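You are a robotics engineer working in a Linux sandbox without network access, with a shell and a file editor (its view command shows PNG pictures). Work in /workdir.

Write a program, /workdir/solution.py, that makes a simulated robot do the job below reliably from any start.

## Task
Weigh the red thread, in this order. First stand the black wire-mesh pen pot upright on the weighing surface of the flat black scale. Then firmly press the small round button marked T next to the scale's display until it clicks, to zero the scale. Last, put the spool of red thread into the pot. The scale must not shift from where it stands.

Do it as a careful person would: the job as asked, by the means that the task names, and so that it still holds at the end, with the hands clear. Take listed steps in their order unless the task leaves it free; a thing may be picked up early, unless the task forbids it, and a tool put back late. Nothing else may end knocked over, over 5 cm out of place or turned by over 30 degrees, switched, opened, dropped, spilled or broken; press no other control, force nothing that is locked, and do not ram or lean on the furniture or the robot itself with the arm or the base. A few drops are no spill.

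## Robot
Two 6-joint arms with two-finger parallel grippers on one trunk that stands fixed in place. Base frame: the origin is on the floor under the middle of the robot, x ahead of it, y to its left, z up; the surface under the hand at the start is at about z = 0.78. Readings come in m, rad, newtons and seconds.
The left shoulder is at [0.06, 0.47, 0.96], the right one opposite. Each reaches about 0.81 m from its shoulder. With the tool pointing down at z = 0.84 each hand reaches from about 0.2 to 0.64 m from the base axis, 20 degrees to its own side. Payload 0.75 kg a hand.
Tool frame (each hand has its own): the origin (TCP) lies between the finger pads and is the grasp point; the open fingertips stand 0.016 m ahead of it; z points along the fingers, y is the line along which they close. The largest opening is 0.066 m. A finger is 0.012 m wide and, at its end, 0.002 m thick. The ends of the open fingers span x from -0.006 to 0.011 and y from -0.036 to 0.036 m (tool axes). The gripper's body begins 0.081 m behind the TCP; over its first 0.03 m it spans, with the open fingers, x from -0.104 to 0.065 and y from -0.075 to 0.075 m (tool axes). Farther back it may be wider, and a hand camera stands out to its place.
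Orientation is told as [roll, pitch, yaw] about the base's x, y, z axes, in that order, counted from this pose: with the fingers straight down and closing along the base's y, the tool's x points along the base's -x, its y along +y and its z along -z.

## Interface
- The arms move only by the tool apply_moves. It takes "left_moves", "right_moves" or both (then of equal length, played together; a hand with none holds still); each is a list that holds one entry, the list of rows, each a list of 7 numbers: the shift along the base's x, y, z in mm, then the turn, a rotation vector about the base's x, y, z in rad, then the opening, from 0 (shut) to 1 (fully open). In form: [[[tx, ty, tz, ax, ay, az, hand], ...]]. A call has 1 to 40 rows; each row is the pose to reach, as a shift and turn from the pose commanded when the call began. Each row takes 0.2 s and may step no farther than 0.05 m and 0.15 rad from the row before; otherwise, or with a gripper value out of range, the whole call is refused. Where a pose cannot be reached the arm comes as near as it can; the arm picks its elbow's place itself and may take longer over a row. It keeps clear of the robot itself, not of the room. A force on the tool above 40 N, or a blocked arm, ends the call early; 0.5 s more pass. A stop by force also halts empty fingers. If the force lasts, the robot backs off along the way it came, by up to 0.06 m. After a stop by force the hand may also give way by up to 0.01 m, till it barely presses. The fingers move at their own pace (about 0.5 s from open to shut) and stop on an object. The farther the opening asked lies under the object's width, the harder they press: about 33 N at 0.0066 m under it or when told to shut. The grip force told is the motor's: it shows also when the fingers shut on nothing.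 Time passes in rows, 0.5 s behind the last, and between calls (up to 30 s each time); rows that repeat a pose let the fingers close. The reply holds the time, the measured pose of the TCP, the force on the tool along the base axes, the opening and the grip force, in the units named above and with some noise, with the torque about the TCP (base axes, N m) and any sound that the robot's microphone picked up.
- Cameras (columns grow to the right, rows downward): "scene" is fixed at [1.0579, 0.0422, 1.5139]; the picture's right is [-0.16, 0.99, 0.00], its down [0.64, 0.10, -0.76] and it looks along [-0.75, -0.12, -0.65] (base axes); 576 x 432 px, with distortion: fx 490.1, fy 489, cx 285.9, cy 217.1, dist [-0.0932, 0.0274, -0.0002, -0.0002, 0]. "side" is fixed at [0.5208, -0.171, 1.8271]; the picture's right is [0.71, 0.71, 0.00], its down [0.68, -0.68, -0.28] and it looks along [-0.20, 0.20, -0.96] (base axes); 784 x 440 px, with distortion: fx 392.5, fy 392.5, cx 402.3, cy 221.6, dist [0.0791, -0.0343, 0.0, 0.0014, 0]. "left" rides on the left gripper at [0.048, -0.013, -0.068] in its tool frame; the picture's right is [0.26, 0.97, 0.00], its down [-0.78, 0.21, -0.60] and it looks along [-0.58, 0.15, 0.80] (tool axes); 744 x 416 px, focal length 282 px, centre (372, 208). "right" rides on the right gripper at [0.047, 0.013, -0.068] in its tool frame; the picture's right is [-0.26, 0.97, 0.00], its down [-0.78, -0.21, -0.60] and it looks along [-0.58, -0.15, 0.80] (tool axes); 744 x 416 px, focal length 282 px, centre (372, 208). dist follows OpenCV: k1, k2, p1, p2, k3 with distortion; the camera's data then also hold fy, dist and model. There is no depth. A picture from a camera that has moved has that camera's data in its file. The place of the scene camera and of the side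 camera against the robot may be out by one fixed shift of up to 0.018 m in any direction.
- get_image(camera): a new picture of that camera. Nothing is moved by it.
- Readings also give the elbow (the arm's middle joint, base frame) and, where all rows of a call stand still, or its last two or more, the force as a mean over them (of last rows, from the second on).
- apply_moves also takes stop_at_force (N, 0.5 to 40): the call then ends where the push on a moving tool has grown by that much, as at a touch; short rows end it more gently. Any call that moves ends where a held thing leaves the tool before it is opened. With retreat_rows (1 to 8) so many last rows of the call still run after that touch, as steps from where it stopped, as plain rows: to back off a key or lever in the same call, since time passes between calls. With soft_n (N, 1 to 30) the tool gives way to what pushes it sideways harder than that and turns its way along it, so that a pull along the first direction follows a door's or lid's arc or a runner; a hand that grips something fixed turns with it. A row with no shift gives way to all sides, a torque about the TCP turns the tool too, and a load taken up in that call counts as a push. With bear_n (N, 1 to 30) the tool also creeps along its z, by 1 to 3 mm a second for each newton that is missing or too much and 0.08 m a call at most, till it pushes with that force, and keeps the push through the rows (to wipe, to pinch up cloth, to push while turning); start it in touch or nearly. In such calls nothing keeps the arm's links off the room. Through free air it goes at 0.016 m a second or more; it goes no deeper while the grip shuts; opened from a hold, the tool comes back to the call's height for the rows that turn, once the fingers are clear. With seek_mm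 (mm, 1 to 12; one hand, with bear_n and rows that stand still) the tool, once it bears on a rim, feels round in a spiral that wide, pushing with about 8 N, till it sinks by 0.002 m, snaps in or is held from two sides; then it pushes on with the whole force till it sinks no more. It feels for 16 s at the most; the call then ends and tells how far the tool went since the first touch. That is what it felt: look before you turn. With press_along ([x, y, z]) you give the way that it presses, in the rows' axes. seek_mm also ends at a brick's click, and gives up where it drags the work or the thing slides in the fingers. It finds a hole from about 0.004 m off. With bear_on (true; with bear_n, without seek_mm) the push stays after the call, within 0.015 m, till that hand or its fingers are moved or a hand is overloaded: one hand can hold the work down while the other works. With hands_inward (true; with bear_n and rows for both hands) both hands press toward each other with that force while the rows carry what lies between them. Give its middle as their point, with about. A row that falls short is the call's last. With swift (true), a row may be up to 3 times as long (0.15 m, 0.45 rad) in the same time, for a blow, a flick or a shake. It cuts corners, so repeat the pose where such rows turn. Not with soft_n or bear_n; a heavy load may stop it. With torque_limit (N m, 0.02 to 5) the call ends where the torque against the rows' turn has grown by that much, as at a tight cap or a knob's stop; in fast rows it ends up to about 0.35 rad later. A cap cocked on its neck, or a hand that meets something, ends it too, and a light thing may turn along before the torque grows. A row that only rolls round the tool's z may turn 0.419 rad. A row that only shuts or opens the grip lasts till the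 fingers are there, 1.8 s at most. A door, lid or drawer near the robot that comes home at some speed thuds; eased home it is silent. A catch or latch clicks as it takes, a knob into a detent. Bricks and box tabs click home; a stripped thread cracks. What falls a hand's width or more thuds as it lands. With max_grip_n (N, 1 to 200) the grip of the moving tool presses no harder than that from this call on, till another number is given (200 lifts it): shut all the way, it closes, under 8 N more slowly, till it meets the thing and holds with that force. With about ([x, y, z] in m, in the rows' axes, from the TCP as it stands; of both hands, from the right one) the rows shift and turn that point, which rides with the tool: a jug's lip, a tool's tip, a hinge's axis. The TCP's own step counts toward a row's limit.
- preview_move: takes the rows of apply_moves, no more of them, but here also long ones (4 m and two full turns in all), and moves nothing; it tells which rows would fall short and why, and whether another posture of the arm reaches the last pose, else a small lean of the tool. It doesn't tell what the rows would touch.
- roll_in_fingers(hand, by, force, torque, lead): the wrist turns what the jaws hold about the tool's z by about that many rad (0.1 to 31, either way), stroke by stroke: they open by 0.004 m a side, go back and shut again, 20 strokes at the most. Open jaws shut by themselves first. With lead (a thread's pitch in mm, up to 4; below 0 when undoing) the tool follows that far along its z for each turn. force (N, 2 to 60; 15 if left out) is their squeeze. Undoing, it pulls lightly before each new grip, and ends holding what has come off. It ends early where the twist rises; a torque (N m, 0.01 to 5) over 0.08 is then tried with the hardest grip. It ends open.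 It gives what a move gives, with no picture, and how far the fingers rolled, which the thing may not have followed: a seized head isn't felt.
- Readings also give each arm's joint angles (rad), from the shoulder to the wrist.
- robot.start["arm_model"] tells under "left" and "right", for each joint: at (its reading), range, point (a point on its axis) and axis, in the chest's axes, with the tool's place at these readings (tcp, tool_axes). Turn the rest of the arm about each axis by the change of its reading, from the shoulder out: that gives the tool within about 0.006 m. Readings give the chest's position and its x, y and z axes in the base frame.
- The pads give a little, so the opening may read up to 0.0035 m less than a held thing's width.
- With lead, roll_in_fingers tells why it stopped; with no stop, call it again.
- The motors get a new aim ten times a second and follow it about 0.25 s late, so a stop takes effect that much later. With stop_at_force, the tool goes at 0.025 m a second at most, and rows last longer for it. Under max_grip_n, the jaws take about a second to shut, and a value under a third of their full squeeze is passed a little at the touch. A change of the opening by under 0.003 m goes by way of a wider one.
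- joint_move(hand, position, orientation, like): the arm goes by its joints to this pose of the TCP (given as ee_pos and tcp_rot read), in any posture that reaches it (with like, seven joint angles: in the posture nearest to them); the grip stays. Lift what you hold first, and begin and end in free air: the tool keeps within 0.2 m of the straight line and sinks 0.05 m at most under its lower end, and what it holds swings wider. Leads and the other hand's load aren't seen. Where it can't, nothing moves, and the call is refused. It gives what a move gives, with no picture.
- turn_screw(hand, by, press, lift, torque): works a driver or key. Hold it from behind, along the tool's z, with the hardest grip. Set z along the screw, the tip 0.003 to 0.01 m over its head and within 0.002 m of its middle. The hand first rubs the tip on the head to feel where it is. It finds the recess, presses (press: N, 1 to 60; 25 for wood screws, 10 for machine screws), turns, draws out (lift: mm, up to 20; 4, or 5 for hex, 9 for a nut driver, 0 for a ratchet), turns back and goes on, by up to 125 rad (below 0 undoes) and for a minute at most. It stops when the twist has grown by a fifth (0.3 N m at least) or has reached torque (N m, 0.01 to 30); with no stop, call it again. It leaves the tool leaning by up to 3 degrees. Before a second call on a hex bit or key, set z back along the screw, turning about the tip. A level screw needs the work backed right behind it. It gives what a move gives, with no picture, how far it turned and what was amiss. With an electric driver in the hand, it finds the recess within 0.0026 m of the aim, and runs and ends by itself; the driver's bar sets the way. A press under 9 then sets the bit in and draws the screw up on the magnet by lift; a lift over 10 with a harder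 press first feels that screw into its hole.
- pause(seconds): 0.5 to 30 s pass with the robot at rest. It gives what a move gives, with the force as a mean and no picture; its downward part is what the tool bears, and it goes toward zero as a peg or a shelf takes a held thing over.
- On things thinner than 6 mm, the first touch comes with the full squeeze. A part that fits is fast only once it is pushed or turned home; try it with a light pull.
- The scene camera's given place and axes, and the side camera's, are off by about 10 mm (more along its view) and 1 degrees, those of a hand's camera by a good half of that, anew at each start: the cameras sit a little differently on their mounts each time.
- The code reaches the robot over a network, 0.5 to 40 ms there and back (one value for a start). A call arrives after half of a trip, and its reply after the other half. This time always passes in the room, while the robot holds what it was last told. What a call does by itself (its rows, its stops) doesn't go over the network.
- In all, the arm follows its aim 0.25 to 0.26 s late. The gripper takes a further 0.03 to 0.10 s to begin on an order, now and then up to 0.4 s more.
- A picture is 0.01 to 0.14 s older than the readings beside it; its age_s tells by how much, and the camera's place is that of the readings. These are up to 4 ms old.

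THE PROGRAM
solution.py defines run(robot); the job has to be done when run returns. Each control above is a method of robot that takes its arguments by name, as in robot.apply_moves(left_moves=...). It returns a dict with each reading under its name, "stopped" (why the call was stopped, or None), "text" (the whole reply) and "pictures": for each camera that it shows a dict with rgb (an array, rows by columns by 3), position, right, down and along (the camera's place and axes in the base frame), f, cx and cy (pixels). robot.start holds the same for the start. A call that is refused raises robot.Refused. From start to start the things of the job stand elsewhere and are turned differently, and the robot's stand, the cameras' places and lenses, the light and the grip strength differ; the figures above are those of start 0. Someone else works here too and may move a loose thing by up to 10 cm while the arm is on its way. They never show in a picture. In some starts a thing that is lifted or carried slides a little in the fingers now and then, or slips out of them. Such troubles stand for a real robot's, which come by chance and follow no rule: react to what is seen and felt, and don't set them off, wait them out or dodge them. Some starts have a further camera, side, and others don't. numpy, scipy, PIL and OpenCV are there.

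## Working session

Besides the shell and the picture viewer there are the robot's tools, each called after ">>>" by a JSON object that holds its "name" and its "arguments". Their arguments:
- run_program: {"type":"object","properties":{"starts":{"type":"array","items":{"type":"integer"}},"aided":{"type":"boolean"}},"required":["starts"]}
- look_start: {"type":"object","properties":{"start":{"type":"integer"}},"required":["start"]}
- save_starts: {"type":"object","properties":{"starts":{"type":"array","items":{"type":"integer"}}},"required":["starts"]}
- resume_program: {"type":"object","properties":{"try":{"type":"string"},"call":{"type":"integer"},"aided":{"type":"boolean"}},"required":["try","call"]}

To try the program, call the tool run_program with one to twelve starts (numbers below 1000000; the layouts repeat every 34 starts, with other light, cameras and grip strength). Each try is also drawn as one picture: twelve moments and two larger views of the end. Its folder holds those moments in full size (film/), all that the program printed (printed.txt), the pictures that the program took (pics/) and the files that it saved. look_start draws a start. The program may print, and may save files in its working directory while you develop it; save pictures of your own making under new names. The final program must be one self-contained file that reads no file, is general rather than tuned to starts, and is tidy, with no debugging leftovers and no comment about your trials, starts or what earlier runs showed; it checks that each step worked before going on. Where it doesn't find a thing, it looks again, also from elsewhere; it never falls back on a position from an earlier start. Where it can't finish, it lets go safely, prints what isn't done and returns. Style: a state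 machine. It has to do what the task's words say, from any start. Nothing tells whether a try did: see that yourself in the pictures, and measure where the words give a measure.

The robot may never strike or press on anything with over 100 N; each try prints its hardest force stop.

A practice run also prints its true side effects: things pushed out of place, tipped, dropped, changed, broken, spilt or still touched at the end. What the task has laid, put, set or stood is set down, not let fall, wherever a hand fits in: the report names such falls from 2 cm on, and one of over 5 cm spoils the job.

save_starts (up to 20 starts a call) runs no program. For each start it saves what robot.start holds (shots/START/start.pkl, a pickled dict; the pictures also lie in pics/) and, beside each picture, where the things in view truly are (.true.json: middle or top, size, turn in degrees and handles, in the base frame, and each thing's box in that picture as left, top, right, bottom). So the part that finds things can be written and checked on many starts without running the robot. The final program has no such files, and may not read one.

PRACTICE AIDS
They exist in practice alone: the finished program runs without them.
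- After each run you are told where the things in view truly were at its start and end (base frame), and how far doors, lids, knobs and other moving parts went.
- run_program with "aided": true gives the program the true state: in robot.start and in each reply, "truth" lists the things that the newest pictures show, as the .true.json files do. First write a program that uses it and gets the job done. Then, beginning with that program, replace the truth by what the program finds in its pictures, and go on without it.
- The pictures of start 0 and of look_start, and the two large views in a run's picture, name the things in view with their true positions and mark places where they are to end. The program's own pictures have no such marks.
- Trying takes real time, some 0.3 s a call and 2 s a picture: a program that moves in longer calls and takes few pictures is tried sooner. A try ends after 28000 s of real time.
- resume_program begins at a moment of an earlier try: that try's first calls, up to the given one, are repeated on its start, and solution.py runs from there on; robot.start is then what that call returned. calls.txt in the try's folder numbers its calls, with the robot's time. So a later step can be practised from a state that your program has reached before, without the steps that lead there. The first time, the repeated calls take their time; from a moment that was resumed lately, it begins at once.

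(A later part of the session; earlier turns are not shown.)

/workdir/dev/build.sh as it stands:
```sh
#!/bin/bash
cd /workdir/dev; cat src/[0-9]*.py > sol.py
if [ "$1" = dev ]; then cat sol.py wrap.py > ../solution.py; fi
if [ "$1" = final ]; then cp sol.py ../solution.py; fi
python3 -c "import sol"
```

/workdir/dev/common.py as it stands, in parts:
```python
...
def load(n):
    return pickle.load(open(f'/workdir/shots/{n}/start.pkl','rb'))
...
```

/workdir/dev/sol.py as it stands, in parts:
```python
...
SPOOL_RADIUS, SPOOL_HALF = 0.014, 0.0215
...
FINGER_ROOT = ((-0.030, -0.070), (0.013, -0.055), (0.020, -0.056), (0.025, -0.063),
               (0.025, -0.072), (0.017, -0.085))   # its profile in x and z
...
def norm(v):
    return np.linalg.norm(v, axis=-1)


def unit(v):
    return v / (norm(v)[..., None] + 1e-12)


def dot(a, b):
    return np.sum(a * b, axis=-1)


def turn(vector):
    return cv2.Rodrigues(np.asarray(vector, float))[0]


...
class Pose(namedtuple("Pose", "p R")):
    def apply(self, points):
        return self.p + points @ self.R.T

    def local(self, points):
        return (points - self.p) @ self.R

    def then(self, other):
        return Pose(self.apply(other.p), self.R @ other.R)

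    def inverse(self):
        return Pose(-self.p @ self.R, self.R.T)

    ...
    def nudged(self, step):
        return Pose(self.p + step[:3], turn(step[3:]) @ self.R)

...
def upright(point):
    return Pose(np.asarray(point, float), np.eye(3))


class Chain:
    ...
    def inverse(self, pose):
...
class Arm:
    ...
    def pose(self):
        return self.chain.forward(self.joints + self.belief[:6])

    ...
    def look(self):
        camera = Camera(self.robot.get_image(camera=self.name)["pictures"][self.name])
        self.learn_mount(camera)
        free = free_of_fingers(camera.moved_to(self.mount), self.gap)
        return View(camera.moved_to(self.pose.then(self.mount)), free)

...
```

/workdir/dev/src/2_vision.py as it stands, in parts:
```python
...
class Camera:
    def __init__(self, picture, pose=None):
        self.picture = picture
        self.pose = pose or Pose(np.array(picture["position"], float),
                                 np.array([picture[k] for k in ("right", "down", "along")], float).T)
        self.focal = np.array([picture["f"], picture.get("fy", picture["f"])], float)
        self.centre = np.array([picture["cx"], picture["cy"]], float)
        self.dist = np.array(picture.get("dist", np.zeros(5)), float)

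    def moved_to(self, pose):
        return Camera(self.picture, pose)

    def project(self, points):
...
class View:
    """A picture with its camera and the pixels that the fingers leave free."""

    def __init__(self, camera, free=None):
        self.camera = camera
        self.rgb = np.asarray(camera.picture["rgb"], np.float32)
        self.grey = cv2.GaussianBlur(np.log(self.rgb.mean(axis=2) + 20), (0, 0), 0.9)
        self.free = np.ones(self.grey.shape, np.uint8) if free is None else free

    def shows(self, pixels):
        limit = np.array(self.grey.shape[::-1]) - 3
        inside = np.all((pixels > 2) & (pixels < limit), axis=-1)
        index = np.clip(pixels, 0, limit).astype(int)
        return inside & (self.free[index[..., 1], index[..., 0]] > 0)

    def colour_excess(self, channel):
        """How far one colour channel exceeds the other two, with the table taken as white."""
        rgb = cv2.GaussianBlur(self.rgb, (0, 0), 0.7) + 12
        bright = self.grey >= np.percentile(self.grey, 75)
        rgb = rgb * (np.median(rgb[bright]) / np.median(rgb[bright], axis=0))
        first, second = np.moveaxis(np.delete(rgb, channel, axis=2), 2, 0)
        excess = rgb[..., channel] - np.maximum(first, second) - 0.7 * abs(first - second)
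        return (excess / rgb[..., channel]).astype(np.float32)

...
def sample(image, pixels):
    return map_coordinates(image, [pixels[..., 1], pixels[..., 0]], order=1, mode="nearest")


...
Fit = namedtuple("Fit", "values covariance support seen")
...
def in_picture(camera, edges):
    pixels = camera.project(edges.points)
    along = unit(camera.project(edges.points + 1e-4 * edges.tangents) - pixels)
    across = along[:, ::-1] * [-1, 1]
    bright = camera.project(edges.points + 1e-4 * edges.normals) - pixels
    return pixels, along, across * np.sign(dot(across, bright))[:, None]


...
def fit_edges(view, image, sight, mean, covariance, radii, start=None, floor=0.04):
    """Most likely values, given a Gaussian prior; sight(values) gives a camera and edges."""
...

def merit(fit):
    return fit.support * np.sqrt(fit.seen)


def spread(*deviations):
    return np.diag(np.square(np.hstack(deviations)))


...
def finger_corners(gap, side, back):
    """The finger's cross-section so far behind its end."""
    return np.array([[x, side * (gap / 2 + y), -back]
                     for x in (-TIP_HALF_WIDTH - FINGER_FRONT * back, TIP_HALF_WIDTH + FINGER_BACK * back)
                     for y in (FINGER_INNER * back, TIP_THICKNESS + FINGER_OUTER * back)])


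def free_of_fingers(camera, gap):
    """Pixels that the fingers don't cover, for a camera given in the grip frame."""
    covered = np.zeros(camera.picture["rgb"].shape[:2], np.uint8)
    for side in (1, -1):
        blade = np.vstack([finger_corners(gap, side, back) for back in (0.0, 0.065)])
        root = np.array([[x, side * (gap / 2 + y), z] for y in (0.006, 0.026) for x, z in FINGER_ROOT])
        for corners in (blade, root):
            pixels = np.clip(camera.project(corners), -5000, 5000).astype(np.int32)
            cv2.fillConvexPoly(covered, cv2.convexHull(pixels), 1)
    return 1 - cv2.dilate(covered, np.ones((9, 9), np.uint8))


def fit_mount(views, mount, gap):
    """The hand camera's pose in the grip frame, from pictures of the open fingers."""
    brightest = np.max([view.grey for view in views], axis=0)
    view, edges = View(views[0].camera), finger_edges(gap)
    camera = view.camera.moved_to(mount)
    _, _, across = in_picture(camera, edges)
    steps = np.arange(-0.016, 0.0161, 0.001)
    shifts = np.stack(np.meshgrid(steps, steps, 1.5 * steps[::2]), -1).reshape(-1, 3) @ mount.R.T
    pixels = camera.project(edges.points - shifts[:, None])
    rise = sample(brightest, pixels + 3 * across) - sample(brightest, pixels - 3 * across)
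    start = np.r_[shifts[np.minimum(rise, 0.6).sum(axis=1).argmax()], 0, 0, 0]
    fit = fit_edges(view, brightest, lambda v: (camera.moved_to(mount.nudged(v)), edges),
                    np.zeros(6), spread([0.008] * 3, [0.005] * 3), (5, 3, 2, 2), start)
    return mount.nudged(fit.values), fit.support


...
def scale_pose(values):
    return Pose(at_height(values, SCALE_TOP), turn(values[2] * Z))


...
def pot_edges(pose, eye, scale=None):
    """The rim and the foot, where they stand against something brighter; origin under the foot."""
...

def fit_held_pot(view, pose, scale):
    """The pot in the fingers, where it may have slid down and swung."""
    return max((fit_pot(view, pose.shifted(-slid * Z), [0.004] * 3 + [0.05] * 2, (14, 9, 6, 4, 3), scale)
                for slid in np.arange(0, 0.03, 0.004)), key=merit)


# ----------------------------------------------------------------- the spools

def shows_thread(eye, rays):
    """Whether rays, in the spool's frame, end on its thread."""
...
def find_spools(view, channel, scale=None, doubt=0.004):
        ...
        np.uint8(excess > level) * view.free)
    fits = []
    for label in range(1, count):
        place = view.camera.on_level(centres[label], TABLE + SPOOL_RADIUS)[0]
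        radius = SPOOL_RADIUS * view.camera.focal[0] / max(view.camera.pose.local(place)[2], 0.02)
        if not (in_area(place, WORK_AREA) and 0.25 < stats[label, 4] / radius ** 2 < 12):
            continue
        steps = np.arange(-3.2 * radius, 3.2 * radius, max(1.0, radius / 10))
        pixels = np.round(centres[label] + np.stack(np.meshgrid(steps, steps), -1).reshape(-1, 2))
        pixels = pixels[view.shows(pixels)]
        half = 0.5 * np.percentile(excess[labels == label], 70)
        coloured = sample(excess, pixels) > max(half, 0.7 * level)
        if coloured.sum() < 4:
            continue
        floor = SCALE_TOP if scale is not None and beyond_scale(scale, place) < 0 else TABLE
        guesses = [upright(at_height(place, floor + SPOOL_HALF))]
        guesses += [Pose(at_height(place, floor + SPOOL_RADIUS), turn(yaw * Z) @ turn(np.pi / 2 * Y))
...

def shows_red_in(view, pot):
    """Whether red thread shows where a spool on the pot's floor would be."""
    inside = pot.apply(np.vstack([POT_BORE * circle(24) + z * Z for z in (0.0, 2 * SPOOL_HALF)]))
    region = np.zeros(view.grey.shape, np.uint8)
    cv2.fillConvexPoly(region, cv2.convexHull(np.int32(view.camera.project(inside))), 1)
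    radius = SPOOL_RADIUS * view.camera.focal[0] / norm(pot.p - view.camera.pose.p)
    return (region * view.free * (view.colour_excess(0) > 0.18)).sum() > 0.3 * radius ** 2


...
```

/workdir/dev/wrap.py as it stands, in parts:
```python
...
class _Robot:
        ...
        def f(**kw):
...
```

```bash
cd /workdir/dev; cat show.py; cat common.py | head -40; grep -n "look" ../runs/007_start30/trace.txt | sed -n '19,34p' | cut -c1-100; python3 show.py 007_start0 15 16 35 007_start30 20 21 007_start9 31
```

```text
"""show.py run idx... : pictures of a run's log with the fits drawn"""
import sys
from common import *
import sol as S
def draw(e,plain=False):
    im=gam(e['pic']['rgb'],.65).copy()
    for name,v,cam in ([] if plain else e.get('fits',[])):
        c=S.Camera(e['pic'],S.Pose(*cam)); P=S.Pose(*v)
        ed=S.thread_edges(P,c.pose.p) if 'spool' in name else S.pot_edges(P,c.pose.p)
        for p in c.project(ed.points[ed.expected]):
            if abs(p).max()<2000: cv2.circle(im,(int(p[0]),int(p[1])),1,(0,255,0),-1)
    return im
if __name__=='__main__':
    out=[];lab=[];L=None
    for a in sys.argv[1:]:
        if 'start' in a: L=pickle.load(open(glob.glob(f'/workdir/runs/{a}')[-1]+'/log.pkl','rb')); run=a.split('start')[1]; continue
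        i=int(a); out.append(draw(L[i])); lab.append(f"{run}:{i} {L[i]['state']}")
    sheet(out,3 if len(out)>4 else 2,'/workdir/view/a.png',(620,347) if len(out)>4 else (744,416),lab)
import pickle, json, glob, os, numpy as np, cv2
def load(n):
    return pickle.load(open(f'/workdir/shots/{n}/start.pkl','rb'))
def truth(n):
    out={}
    for f in sorted(glob.glob(f'/workdir/shots/{n}/pics/*.true.json')):
        for t in json.load(open(f))['things']:
            key=(t['name'],tuple(t.get('centre',t.get('top',[]))))
            out[key]=t
    return list(out.values())
def sheet(imgs,cols,path,size=None,labels=None):
    if size is None: size=(imgs[0].shape[1],imgs[0].shape[0])
    rows=(len(imgs)+cols-1)//cols
    S=np.zeros((rows*size[1],cols*size[0],3),np.uint8)
    for i,im in enumerate(imgs):
        if im.ndim==2: im=np.dstack([im]*3)
        k=min(size[0]/im.shape[1],size[1]/im.shape[0])
        im=cv2.resize(im,(int(im.shape[1]*k),int(im.shape[0]*k)),interpolation=cv2.INTER_AREA if k<1 else cv2.INTER_CUBIC)
        if labels: cv2.putText(im,str(labels[i]),(3,15),0,0.55,(255,255,0),2)
        r,c=divmod(i,cols)
        S[r*size[1]:r*size[1]+im.shape[0],c*size[0]:c*size[0]+im.shape[1]]=im
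    cv2.imwrite(path,S[...,::-1])
from scipy.spatial.transform import Rotation as Rot
R0=np.diag([-1.,1,-1])
def toolR(rpy): return Rot.from_euler('xyz',rpy).as_matrix()@R0
def camR(p): return np.array([p['right'],p['down'],p['along']]).T
def proj(p,X):
    X=np.atleast_2d(X); q=(X-p['position'])@camR(p)
    x=q[:,0]/q[:,2]; y=q[:,1]/q[:,2]
    if 'dist' in p:
        k1,k2,p1,p2,k3=p['dist']; r2=x*x+y*y; k=1+k1*r2+k2*r2**2+k3*r2**3
        x,y=x*k+2*p1*x*y+p2*(r2+2*x*x), y*k+p1*(r2+2*y*y)+2*p2*x*y
    return np.c_[p['f']*x+p['cx'],p.get('fy',p['f'])*y+p['cy']]
np.set_printoptions(precision=4,suppress=True,linewidth=180)
def logs(pat):
    return {d.split('start')[-1]:pickle.load(open(d+'/log.pkl','rb')) for d in sorted(glob.glob('/workdir/runs/'+pat))}
def gam(im,g=.7): return (255*(im/255.)**g).astype(np.uint8)
def fk(h,q):
    s=1 if h=='right' else -1; q=np.array(q,float)
    if len(q)==7: q=q[[0,1,3,4,5,6]]
96:  look 18 #52 pen[416.0, 44.0, 829.0]/t0 red[478.0, -302.0, 801.0]/t0
99:  look 19 #54 pen[416.0, 44.0, 829.0]/t0 red[478.0, -302.0, 801.0]/t0
104:  look 20 #57 pen[419.0, 49.0, 869.0]/t6 red[478.0, -302.0, 801.0]/t0
107:  look 21 #59 pen[476.0, 6.0, 873.0]/t7 red[478.0, -302.0, 801.0]/t0
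110:  look 22 #61 pen[529.0, -39.0, 873.0]/t7 red[478.0, -302.0, 801.0]/t0
113:  look 23 #63 pen[582.0, -84.0, 873.0]/t7 red[478.0, -302.0, 801.0]/t0
126:  look 24 #73 pen[584.0, -85.0, 847.0]/t0 red[478.0, -302.0, 801.0]/t0
133:  look 25 #76 pen[584.0, -85.0, 847.0]/t0 red[478.0, -302.0, 801.0]/t0
137:  look 26 #79 pen[584.0, -85.0, 847.0]/t0 red[478.0, -302.0, 801.0]/t0
145:  look 27 #86 pen[584.0, -85.0, 847.0]/t0 red[478.0, -302.0, 801.0]/t0
153:  look 28 #89 pen[584.0, -85.0, 847.0]/t0 red[478.0, -302.0, 801.0]/t0
159:  look 29 #92 pen[584.0, -85.0, 847.0]/t0 red[478.0, -302.0, 801.0]/t0
166:  look 30 #96 pen[584.0, -85.0, 847.0]/t0 red[478.0, -302.0, 801.0]/t0
171:  look 31 #98 pen[584.0, -85.0, 847.0]/t0 red[478.0, -302.0, 801.0]/t0
175:  look 32 #100 pen[584.0, -85.0, 847.0]/t0 red[478.0, -302.0, 801.0]/t0
180:  look 33 #103 pen[584.0, -85.0, 847.0]/t0 red[531.0, -125.0, 947.0]/t18
```

View /workdir/view/a.png

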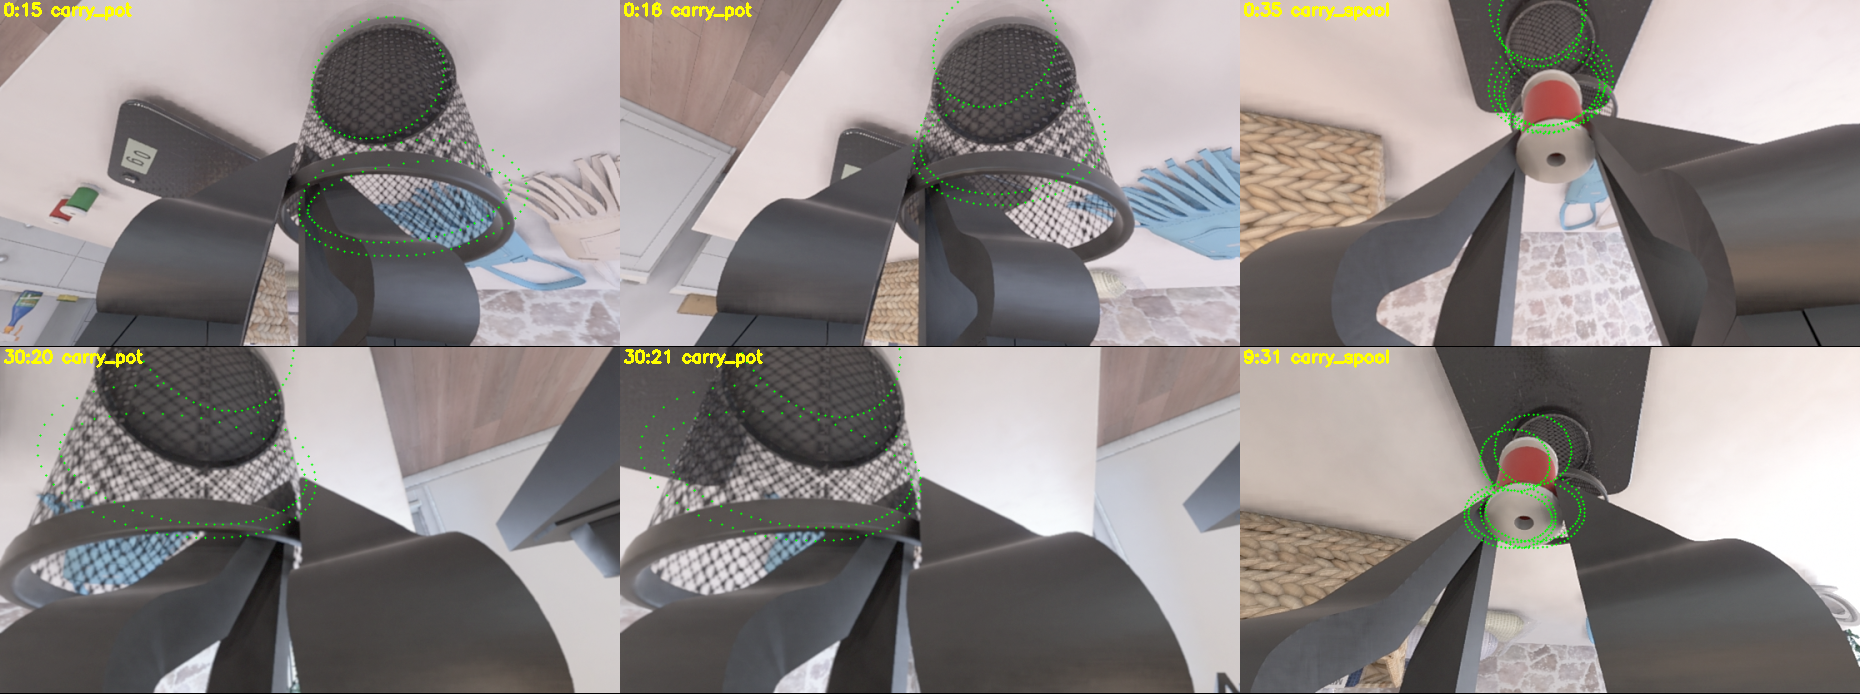

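```bash
cd /workdir/dev; python3 - <<'E'
import re
p='src/2_vision.py'; s=open(p).read()
old=s[s.index('def fit_held_pot'):s.index('# ----------------------------------------------------------------- the spools')]
new='''def fit_held_pot(view, grip, pose, scale):
    """The pot in the fingers, where it may have slid down and swung about their ends."""
    def pot(values):
        return grip.nudged(values).then(grip.inverse().then(pose))

    edges = pot_edges(pose, view.camera.pose.p, scale)
    _, _, across = in_picture(view.camera, edges)
    angles = np.radians(np.arange(-14, 15, 2))
    trials = lattice([0], [0], np.arange(-0.024, 0.007, 0.002), angles, angles, [0])
    turned = Rotation.from_rotvec(trials[:, 3:]).as_matrix() @ (edges.points - grip.p).T
    pixels = view.camera.project(grip.p + trials[:, None, :3] + turned.transpose(0, 2, 1))
    score = (contrast(view.grey, pixels, 6 * across) * view.shows(pixels) * edges.expected).sum(axis=1)
    fits = (fit_edges(view, view.grey,
                      lambda v: (view.camera, pot_edges(pot(v), view.camera.pose.p, scale)),
                      start, spread([0.003] * 3, [0.05] * 3), (14, 9, 6, 4, 3))
            for start in [np.zeros(6), *trials[np.argsort(-score)[[0, 3, 10]]]])
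    best = max(fits, key=merit)
    return best._replace(values=pot(best.values))


'''
s=s.replace(old,new)
s=s.replace('''def merit(fit):''','''def contrast(image, pixels, across):
    """How much brighter it is on the one side of each pixel than on the other, up to a limit."""
    return np.minimum(sample(image, pixels + across) - sample(image, pixels - across), 0.6)


def lattice(*spans):
    return np.stack(np.meshgrid(*spans), -1).reshape(-1, len(spans))


def merit(fit):''')
s=s.replace('''    shifts = np.stack(np.meshgrid(steps, steps, 1.5 * steps[::2]), -1).reshape(-1, 3) @ mount.R.T
    pixels = camera.project(edges.points - shifts[:, None])
    rise = sample(brightest, pixels + 3 * across) - sample(brightest, pixels - 3 * across)
    start = np.r_[shifts[np.minimum(rise, 0.6).sum(axis=1).argmax()], 0, 0, 0]
''','''    shifts = lattice(steps, steps, 1.5 * steps[::2]) @ mount.R.T
    pixels = camera.project(edges.points - shifts[:, None])
    start = np.r_[shifts[contrast(brightest, pixels, 3 * across).sum(axis=1).argmax()], 0, 0, 0]
''')
s=s.replace("np.round(centres[label] + np.stack(np.meshgrid(steps, steps), -1).reshape(-1, 2))","np.round(centres[label] + lattice(steps, steps))")
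open(p,'w').write(s)
E
./build.sh
cat > t_held.py <<'E'
import sys,time
from common import *
import sol as S
out=[];lab=[]
for d in sorted(sum((glob.glob('/workdir/runs/'+a) for a in sys.argv[1:]),[])):
    L=pickle.load(open(d+'/log.pkl','rb')); held=None; scale=None
    for i,e in enumerate(L):
        if 'grip' not in e: continue
        grip=S.Pose(*e['grip'])
        if e['state']=='grasp_pot' and e.get('fits'):
            v=S.Pose(*e['fits'][-1][1]); held=grip.inverse().then(S.upright(v.apply(S.POT_HEIGHT*S.Z)-S.POT_HEIGHT*S.Z))
            t0=np.array(e['truth']['pen pot']['centre']); off=grip.then(held).apply(.049*S.Z)-t0
        if e['state']=='carry_pot':
            T=e['truth']; sc=[t for k,t in T.items() if 'scale' in k and 'centre' in t][0]
            scale=S.scale_pose(np.r_[sc['centre'][:2],np.radians(sc['yaw'])])
            cam=S.Camera(e['pic'],S.Pose(*e['pose'])); view=S.View(cam,S.free_of_fingers(cam.moved_to(S.Pose(*e['mount'])),e['gap']))
            t=time.process_time(); f=S.fit_held_pot(view,grip,grip.then(held),scale); t=time.process_time()-t
            if f.support>.55 and f.seen>.2: held=grip.inverse().then(f.values)
            print(d.split('start')[1],i,'%.2f/%.2f'%(f.support,f.seen),np.round(1000*(f.values.apply(.049*S.Z)-off-T['pen pot']['centre'])),'tilt %.0f/%s'%(np.degrees(np.arccos(f.values.R[2,2])),T['pen pot'].get('tilt')),'%.1fs'%t, end=' | ' if i%2 else '\n')
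E
OMP_NUM_THREADS=1 python3 t_held.py '00[67]*'
```

```text
Traceback (most recent call last):
  File "/workdir/dev/t_held.py", line 15, in <module>
    scale=S.scale_pose(np.r_[sc['centre'][:2],np.radians(sc['yaw'])])
                                                         ~~^^^^^^^
KeyError: 'yaw'
```

```bash
cd /workdir/dev; python3 - <<'E'
import pickle
L=pickle.load(open('/workdir/runs/007_start0/log.pkl','rb'))
for k,t in L[15]['truth'].items(): print(k,t)
E
cat t_start.py | head -20
```

```text
pen pot {'name': 'pen pot', 'centre': [0.449, 0.135, 0.853], 'size': [0.08, 0.08, 0.098], 'yaw': -174.0, 'tilt': 6, 'foot_top_z': [0.798, 0.907]}
parcel scale pan {'name': 'parcel scale pan', 'top': [0.535, -0.063, 0.798], 'size': [0.146, 0.14], 'yaw': -68.0}
parcel scale tare button {'name': 'parcel scale tare button', 'centre': [0.459, -0.154, 0.799], 'handles': [[0.459, -0.154, 0.801]], 'moves': 'slides', 'axis': [0.0, 0.0, -1.0], 'now': -0.0, 'shut_open': [0.0, 0.002]}
red {'name': 'thread spool', 'centre': [0.474, -0.359, 0.801], 'size': [0.028, 0.028, 0.043], 'yaw': 111.0, 'tilt': 0, 'foot_top_z': [0.78, 0.823]}
parcel scale {'name': 'parcel scale', 'centre': [0.518, -0.07, 0.789], 'size': [0.17, 0.22, 0.018], 'yaw': -68.0, 'tilt': 0, 'foot_top_z': [0.78, 0.798]}
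green {'name': 'thread spool', 'centre': [0.465, -0.28, 0.801], 'size': [0.028, 0.028, 0.043], 'yaw': -90.0, 'tilt': 0, 'foot_top_z': [0.78, 0.823]}
pack of black mini mesh {'name': 'pack of black mini mesh', 'centre': [0.761, -0.31, 0.877], 'corners': [[0.793, -0.243, 0.797], [0.733, -0.235, 0.997], [0.728, -0.384, 0.997], [0.788, -0.38, 0.797]], 'top_z': 0.997}
blue fringe purse {'name': 'blue fringe purse', 'centre': [0.744, 0.177, 0.792], 'corners': [[0.91, 0.175, 0.796], [0.87, 0.287, 0.795], [0.616, 0.217, 0.781], [0.66, 0.056, 0.784]], 'top_z': 0.812}
cream fringe purse {'name': 'cream fringe purse', 'centre': [0.733, 0.34, 0.792], 'corners': [[0.9, 0.338, 0.796], [0.86, 0.45, 0.795], [0.614, 0.38, 0.781], [0.654, 0.219, 0.781]], 'top_z': 0.812}
import sys,time
from common import *
import sol as S
def tr(n):
    T=truth(n); g=lambda k:[t for t in T if t['name']==k]
    sc=g('parcel scale')[0]
    return dict(scale=np.r_[sc['centre'][:2],np.radians(sc['yaw'])],pot=np.array(g('pen pot')[0]['centre']),red=np.array([t for t in g('thread spool') if t['yaw']!=-90][0]['centre']),green=np.array([t for t in g('thread spool') if t['yaw']==-90][0]['centre']))
if __name__=='__main__':
  for n in range(int(sys.argv[1]),int(sys.argv[2])):
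    s=load(n); T=tr(n); out=[]
    for c in('scene','side'):
        if c not in s['pictures']: continue
        v=S.View(S.Camera(s['pictures'][c])); t=time.process_time()
        f=S.find_scale(v); dy=(np.degrees(f.values[2]-T['scale'][2])+180)%360-180
        o='S %3d %4d %.2f'%(1000*S.norm(f.values[:2]-T['scale'][:2]),dy,f.support)
        f=S.find_pot(v); o+=' P %3d %.2f'%(1000*S.norm(f.values.p[:2]-T['pot'][:2]),f.support)
        for ch,k in((0,'red'),(1,'green')):
            o+=' '+k[0].upper()+' '+','.join('%d%s/%.2f'%(1000*S.norm(f.values.p[:2]-T[k][:2]),'' if f.values.R[2,2]>.5 else 'L',f.support) for f in S.find_spools(v,ch))
        out.append(o.ljust(58))
    print(n,'|'.join(out),'%.1f'%(time.process_time()-t),flush=True)
```

```bash
cd /workdir/dev; sed -i "s/sc=\[t for k,t in T.items() if 'scale' in k and 'centre' in t\]\[0\]/sc=T['parcel scale']/" t_held.py; OMP_NUM_THREADS=1 python3 t_held.py '00[67]*'
```

```text
0 15 0.57/0.59 [-4.  1.  0.] tilt 9/6 0.8s | 0 16 0.63/0.57 [-3.  2.  0.] tilt 11/6 0.5s
0 17 0.68/0.41 [-3.  3.  0.] tilt 11/6 0.4s | 0 22 0.59/0.51 [-1. -1.  0.] tilt 2/2 0.5s
0 23 0.69/0.41 [-0. -2. -0.] tilt 2/2 0.4s | 0 24 0.66/0.29 [-2. -3. -0.] tilt 1/2 0.4s
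1 13 0.59/0.59 [ 1.  1. -1.] tilt 4/5 0.4s | 1 14 0.71/0.56 [ 1. -0.  2.] tilt 6/5 0.4s
1 15 0.67/0.61 [0. 1. 2.] tilt 5/5 0.4s | 1 20 0.70/0.53 [-0.  0.  1.] tilt 5/4 0.6s
1 21 0.67/0.56 [-0.  0.  1.] tilt 7/7 0.5s | 1 22 0.72/0.37 [-1.  1.  3.] tilt 7/6 0.4s
1 23 0.79/0.29 [-5.  1.  4.] tilt 6/6 0.5s | 2 12 0.74/0.49 [-0. -1. -0.] tilt 11/11 0.5s
2 13 0.69/0.49 [ 0. -1.  1.] tilt 12/11 0.4s | 2 14 0.78/0.49 [1. 0. 2.] tilt 12/11 0.4s
2 15 0.77/0.32 [3. 3. 1.] tilt 11/11 0.4s | 2 16 0.83/0.23 [1. 2. 2.] tilt 12/11 0.4s
23 12 0.73/0.55 [ 0. -0.  1.] tilt 0/0 0.4s
23 13 0.74/0.55 [ 3. -3. -0.] tilt 1/0 0.4s | 23 14 0.72/0.54 [ 2. -5.  1.] tilt 1/1 0.4s
23 15 0.74/0.53 [ 0. -6.  0.] tilt 1/0 0.4s | 23 20 0.61/0.53 [-3. -3. -0.] tilt 11/6 0.5s
23 21 0.55/0.47 [-5. -3. -1.] tilt 12/6 0.4s | 23 22 0.76/0.33 [-2.  1.  3.] tilt 7/6 0.4s
23 23 0.67/0.29 [-1.  2.  3.] tilt 7/7 0.4s | 30 13 0.42/0.51 [ 3. -1. -1.] tilt 3/5 0.4s | 30 14 0.59/0.49 [ 1. -1. -0.] tilt 4/4 0.4s
30 15 0.57/0.48 [ 0. -1. -1.] tilt 4/5 0.6s | 30 20 0.69/0.41 [ 0. -3.  2.] tilt 8/6 0.6s
30 21 0.71/0.38 [ 1. -1.  1.] tilt 8/7 0.6s | 30 22 0.68/0.29 [-0. -1. -0.] tilt 7/7 0.4s
30 23 0.75/0.18 [-4. -0.  2.] tilt 7/7 0.4s | 9 12 0.50/0.52 [-6.  1.  1.] tilt 11/7 0.4s
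9 13 0.42/0.54 [-9.  1.  4.] tilt 18/7 0.4s | 9 14 0.35/0.53 [-3.  4. -1.] tilt 4/7 0.4s
9 19 0.57/0.59 [ 1. -2.  1.] tilt 2/2 0.4s | 9 20 0.77/0.48 [ 0. -1.  3.] tilt 4/4 0.4s
9 21 0.81/0.32 [-2. -0.  2.] tilt 4/4 0.4s | 9 22 0.78/0.25 [-3.  0.  2.] tilt 6/4 0.4s
```

```bash
cd /workdir/dev; cp -r src src_007; python3 - <<'E'
p='src/2_vision.py'; s=open(p).read()
s=s.replace('''def shows_red_in(view, pot):''','''def fit_held_spool(view, grip, pose):
    """The spool in the fingers, where it may have slid and swung about their ends."""
    pixels = lattice(*(np.arange(0, size, 5) for size in view.grey.shape[::-1]))
    pixels = pixels[view.shows(pixels)]
    rays, red = view.camera.rays(pixels), sample(view.colour_excess(0), pixels) > 0.27
    near = dot(rays, unit(pose.p - view.camera.pose.p)) > 0.85
    rays, red, held, fits = rays[near], red[near], grip.inverse().then(pose), []
    for ahead, down, swing in lattice(np.arange(-0.006, 0.007, 0.003), np.arange(-0.003, 0.016, 0.003),
                                      np.radians(np.arange(-48, 49, 8))):
        spool = grip.then(Pose(ahead * X + down * Z, turn(swing * Y))).then(held)
        drawn = shows_thread(spool.local(view.camera.pose.p), rays @ spool.R)
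        fits.append(Fit(spool, None, (drawn & red).sum() / max((drawn | red).sum(), 1), 1.0))
    return max(fits, key=merit)


def shows_red_in(view, pot):''')
s=s.replace('''    def colour_excess(self, channel):''','''    def hide(self, corners):
        """Takes the pixels of a convex body out of the free ones."""
        self.free = self.free * (1 - self.covered_by(corners))

    def covered_by(self, corners):
        pixels = np.clip(self.camera.project(corners), -5000, 5000).astype(np.int32)
        return cv2.fillConvexPoly(np.zeros(self.grey.shape, np.uint8), cv2.convexHull(pixels), 1)

    def colour_excess(self, channel):''')
s=s.replace('''    def __init__(self, camera, free=None):
        self.camera = camera''','''    def __init__(self, camera):
        self.camera = camera''')
s=s.replace("self.free = np.ones(self.grey.shape, np.uint8) if free is None else free","self.free = np.ones(self.grey.shape, np.uint8)")
s=s.replace('''        """Takes the pixels of a convex body out of the free ones."""
        self.free = self.free * (1 - self.covered_by(corners))''','''        """Takes the pixels of a convex body, and a margin, out of the free ones."""
        self.free *= 1 - cv2.dilate(self.covered_by(corners), np.ones((9, 9), np.uint8))''')
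old=s[s.index('def free_of_fingers'):s.index('def fit_mount')]
s=s.replace(old,'''def finger_parts(gap):
    """The corners of each finger's blade and root."""
    for side in (1, -1):
        yield np.vstack([finger_corners(gap, side, back) for back in (0.0, 0.065)])
        yield np.array([[x, side * (gap / 2 + y), z] for y in (0.006, 0.026) for x, z in FINGER_ROOT])


''')
s=s.replace('''    region = np.zeros(view.grey.shape, np.uint8)
    cv2.fillConvexPoly(region, cv2.convexHull(np.int32(view.camera.project(inside))), 1)
    radius = SPOOL_RADIUS * view.camera.focal[0] / norm(pot.p - view.camera.pose.p)
    return (region * view.free * (view.colour_excess(0) > 0.18)).sum() > 0.3 * radius ** 2''','''    red = view.covered_by(inside) * view.free * (view.colour_excess(0) > 0.18)
    radius = SPOOL_RADIUS * view.camera.focal[0] / norm(pot.p - view.camera.pose.p)
    return bool(red.sum() > 0.3 * radius ** 2)''')
open(p,'w').write(s)
p='src/3_arm.py'; s=open(p).read()
s=s.replace('''        free = free_of_fingers(camera.moved_to(self.mount), self.gap)
        return View(camera.moved_to(self.pose.then(self.mount)), free)''','''        view = View(camera.moved_to(self.pose.then(self.mount)))
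        for corners in finger_parts(self.gap):
            view.hide(self.pose.apply(corners))
        return view''')
open(p,'w').write(s)
E
cat >> common.py <<'E'
def view_of(e):
    import sol as S
    v=S.View(S.Camera(e['pic'],S.Pose(*e['pose'])))
    for c in S.finger_parts(e['gap']): v.hide(S.Pose(*e['grip']).apply(c))
    return v
E
sed -i "s/cam=S.Camera(e\['pic'\],S.Pose(\*e\['pose'\])); view=.*/view=view_of(e)/" t_held.py
./build.sh
cat > t_hs.py <<'E'
import sys,time
from common import *
import sol as S
for d in sorted(sum((glob.glob('/workdir/runs/'+a) for a in sys.argv[1:]),[])):
    L=pickle.load(open(d+'/log.pkl','rb'))
    for i,e in enumerate(L):
        if 'grip' not in e: continue
        grip=S.Pose(*e['grip'])
        if e['state']=='grasp_spool' and e.get('fits'):
            h=grip.inverse().then(S.Pose(*e['fits'][0][1])); held=S.Pose(h.p*[1,0,1],h.R)
        if e['state'] in('carry_spool','put_spool_in'):
            view=view_of(e); T=e['truth']
            t=time.process_time(); f=S.fit_held_spool(view,grip,grip.then(held)); t=time.process_time()-t
            print(d.split('start')[1],i,'%.2f'%f.support,np.round(1000*(f.values.p-grip.then(held).p)),np.round(1000*(f.values.p-T['red']['centre'])),'tilt %.0f/%s'%(np.degrees(np.arccos(f.values.R[2,2])),T['red'].get('tilt')),'%.1fs'%t)
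E
OMP_NUM_THREADS=1 python3 t_hs.py '00[67]*'
```

```text
0 35 0.96 [0. 0. 0.] [-5.  2.  1.] tilt 18/18 0.4s
0 36 0.97 [ 0. -0.  0.] [-6.  2.  0.] tilt 18/18 0.4s
1 32 0.92 [-2. -1. -1.] [-5. -2.  4.] tilt 9/8 0.3s
1 33 0.93 [-2. -1. -1.] [-6. -1.  4.] tilt 9/8 0.3s
2 25 0.89 [ 1.  1. -2.] [ 2.  5. -1.] tilt 26/26 0.3s
2 26 0.80 [-1. -1.  3.] [-2.  1.  2.] tilt 34/26 0.3s
23 32 0.97 [ 0.  0. -0.] [8. 1. 0.] tilt 11/10 0.4s
23 33 0.94 [ 0. -0.  0.] [ 6. -1. -1.] tilt 10/9 0.4s
30 33 0.94 [ 0. -0. -0.] [-1.  3. -0.] tilt 18/18 0.3s
30 34 0.90 [ 0.  0. -0.] [-4.  2. -2.] tilt 18/19 0.3s
9 31 0.88 [-1. -0.  3.] [ 1. -1.  4.] tilt 7/7 0.4s
9 32 0.88 [-0. -0.  3.] [ 1. -1.  2.] tilt 7/7 0.3s
```

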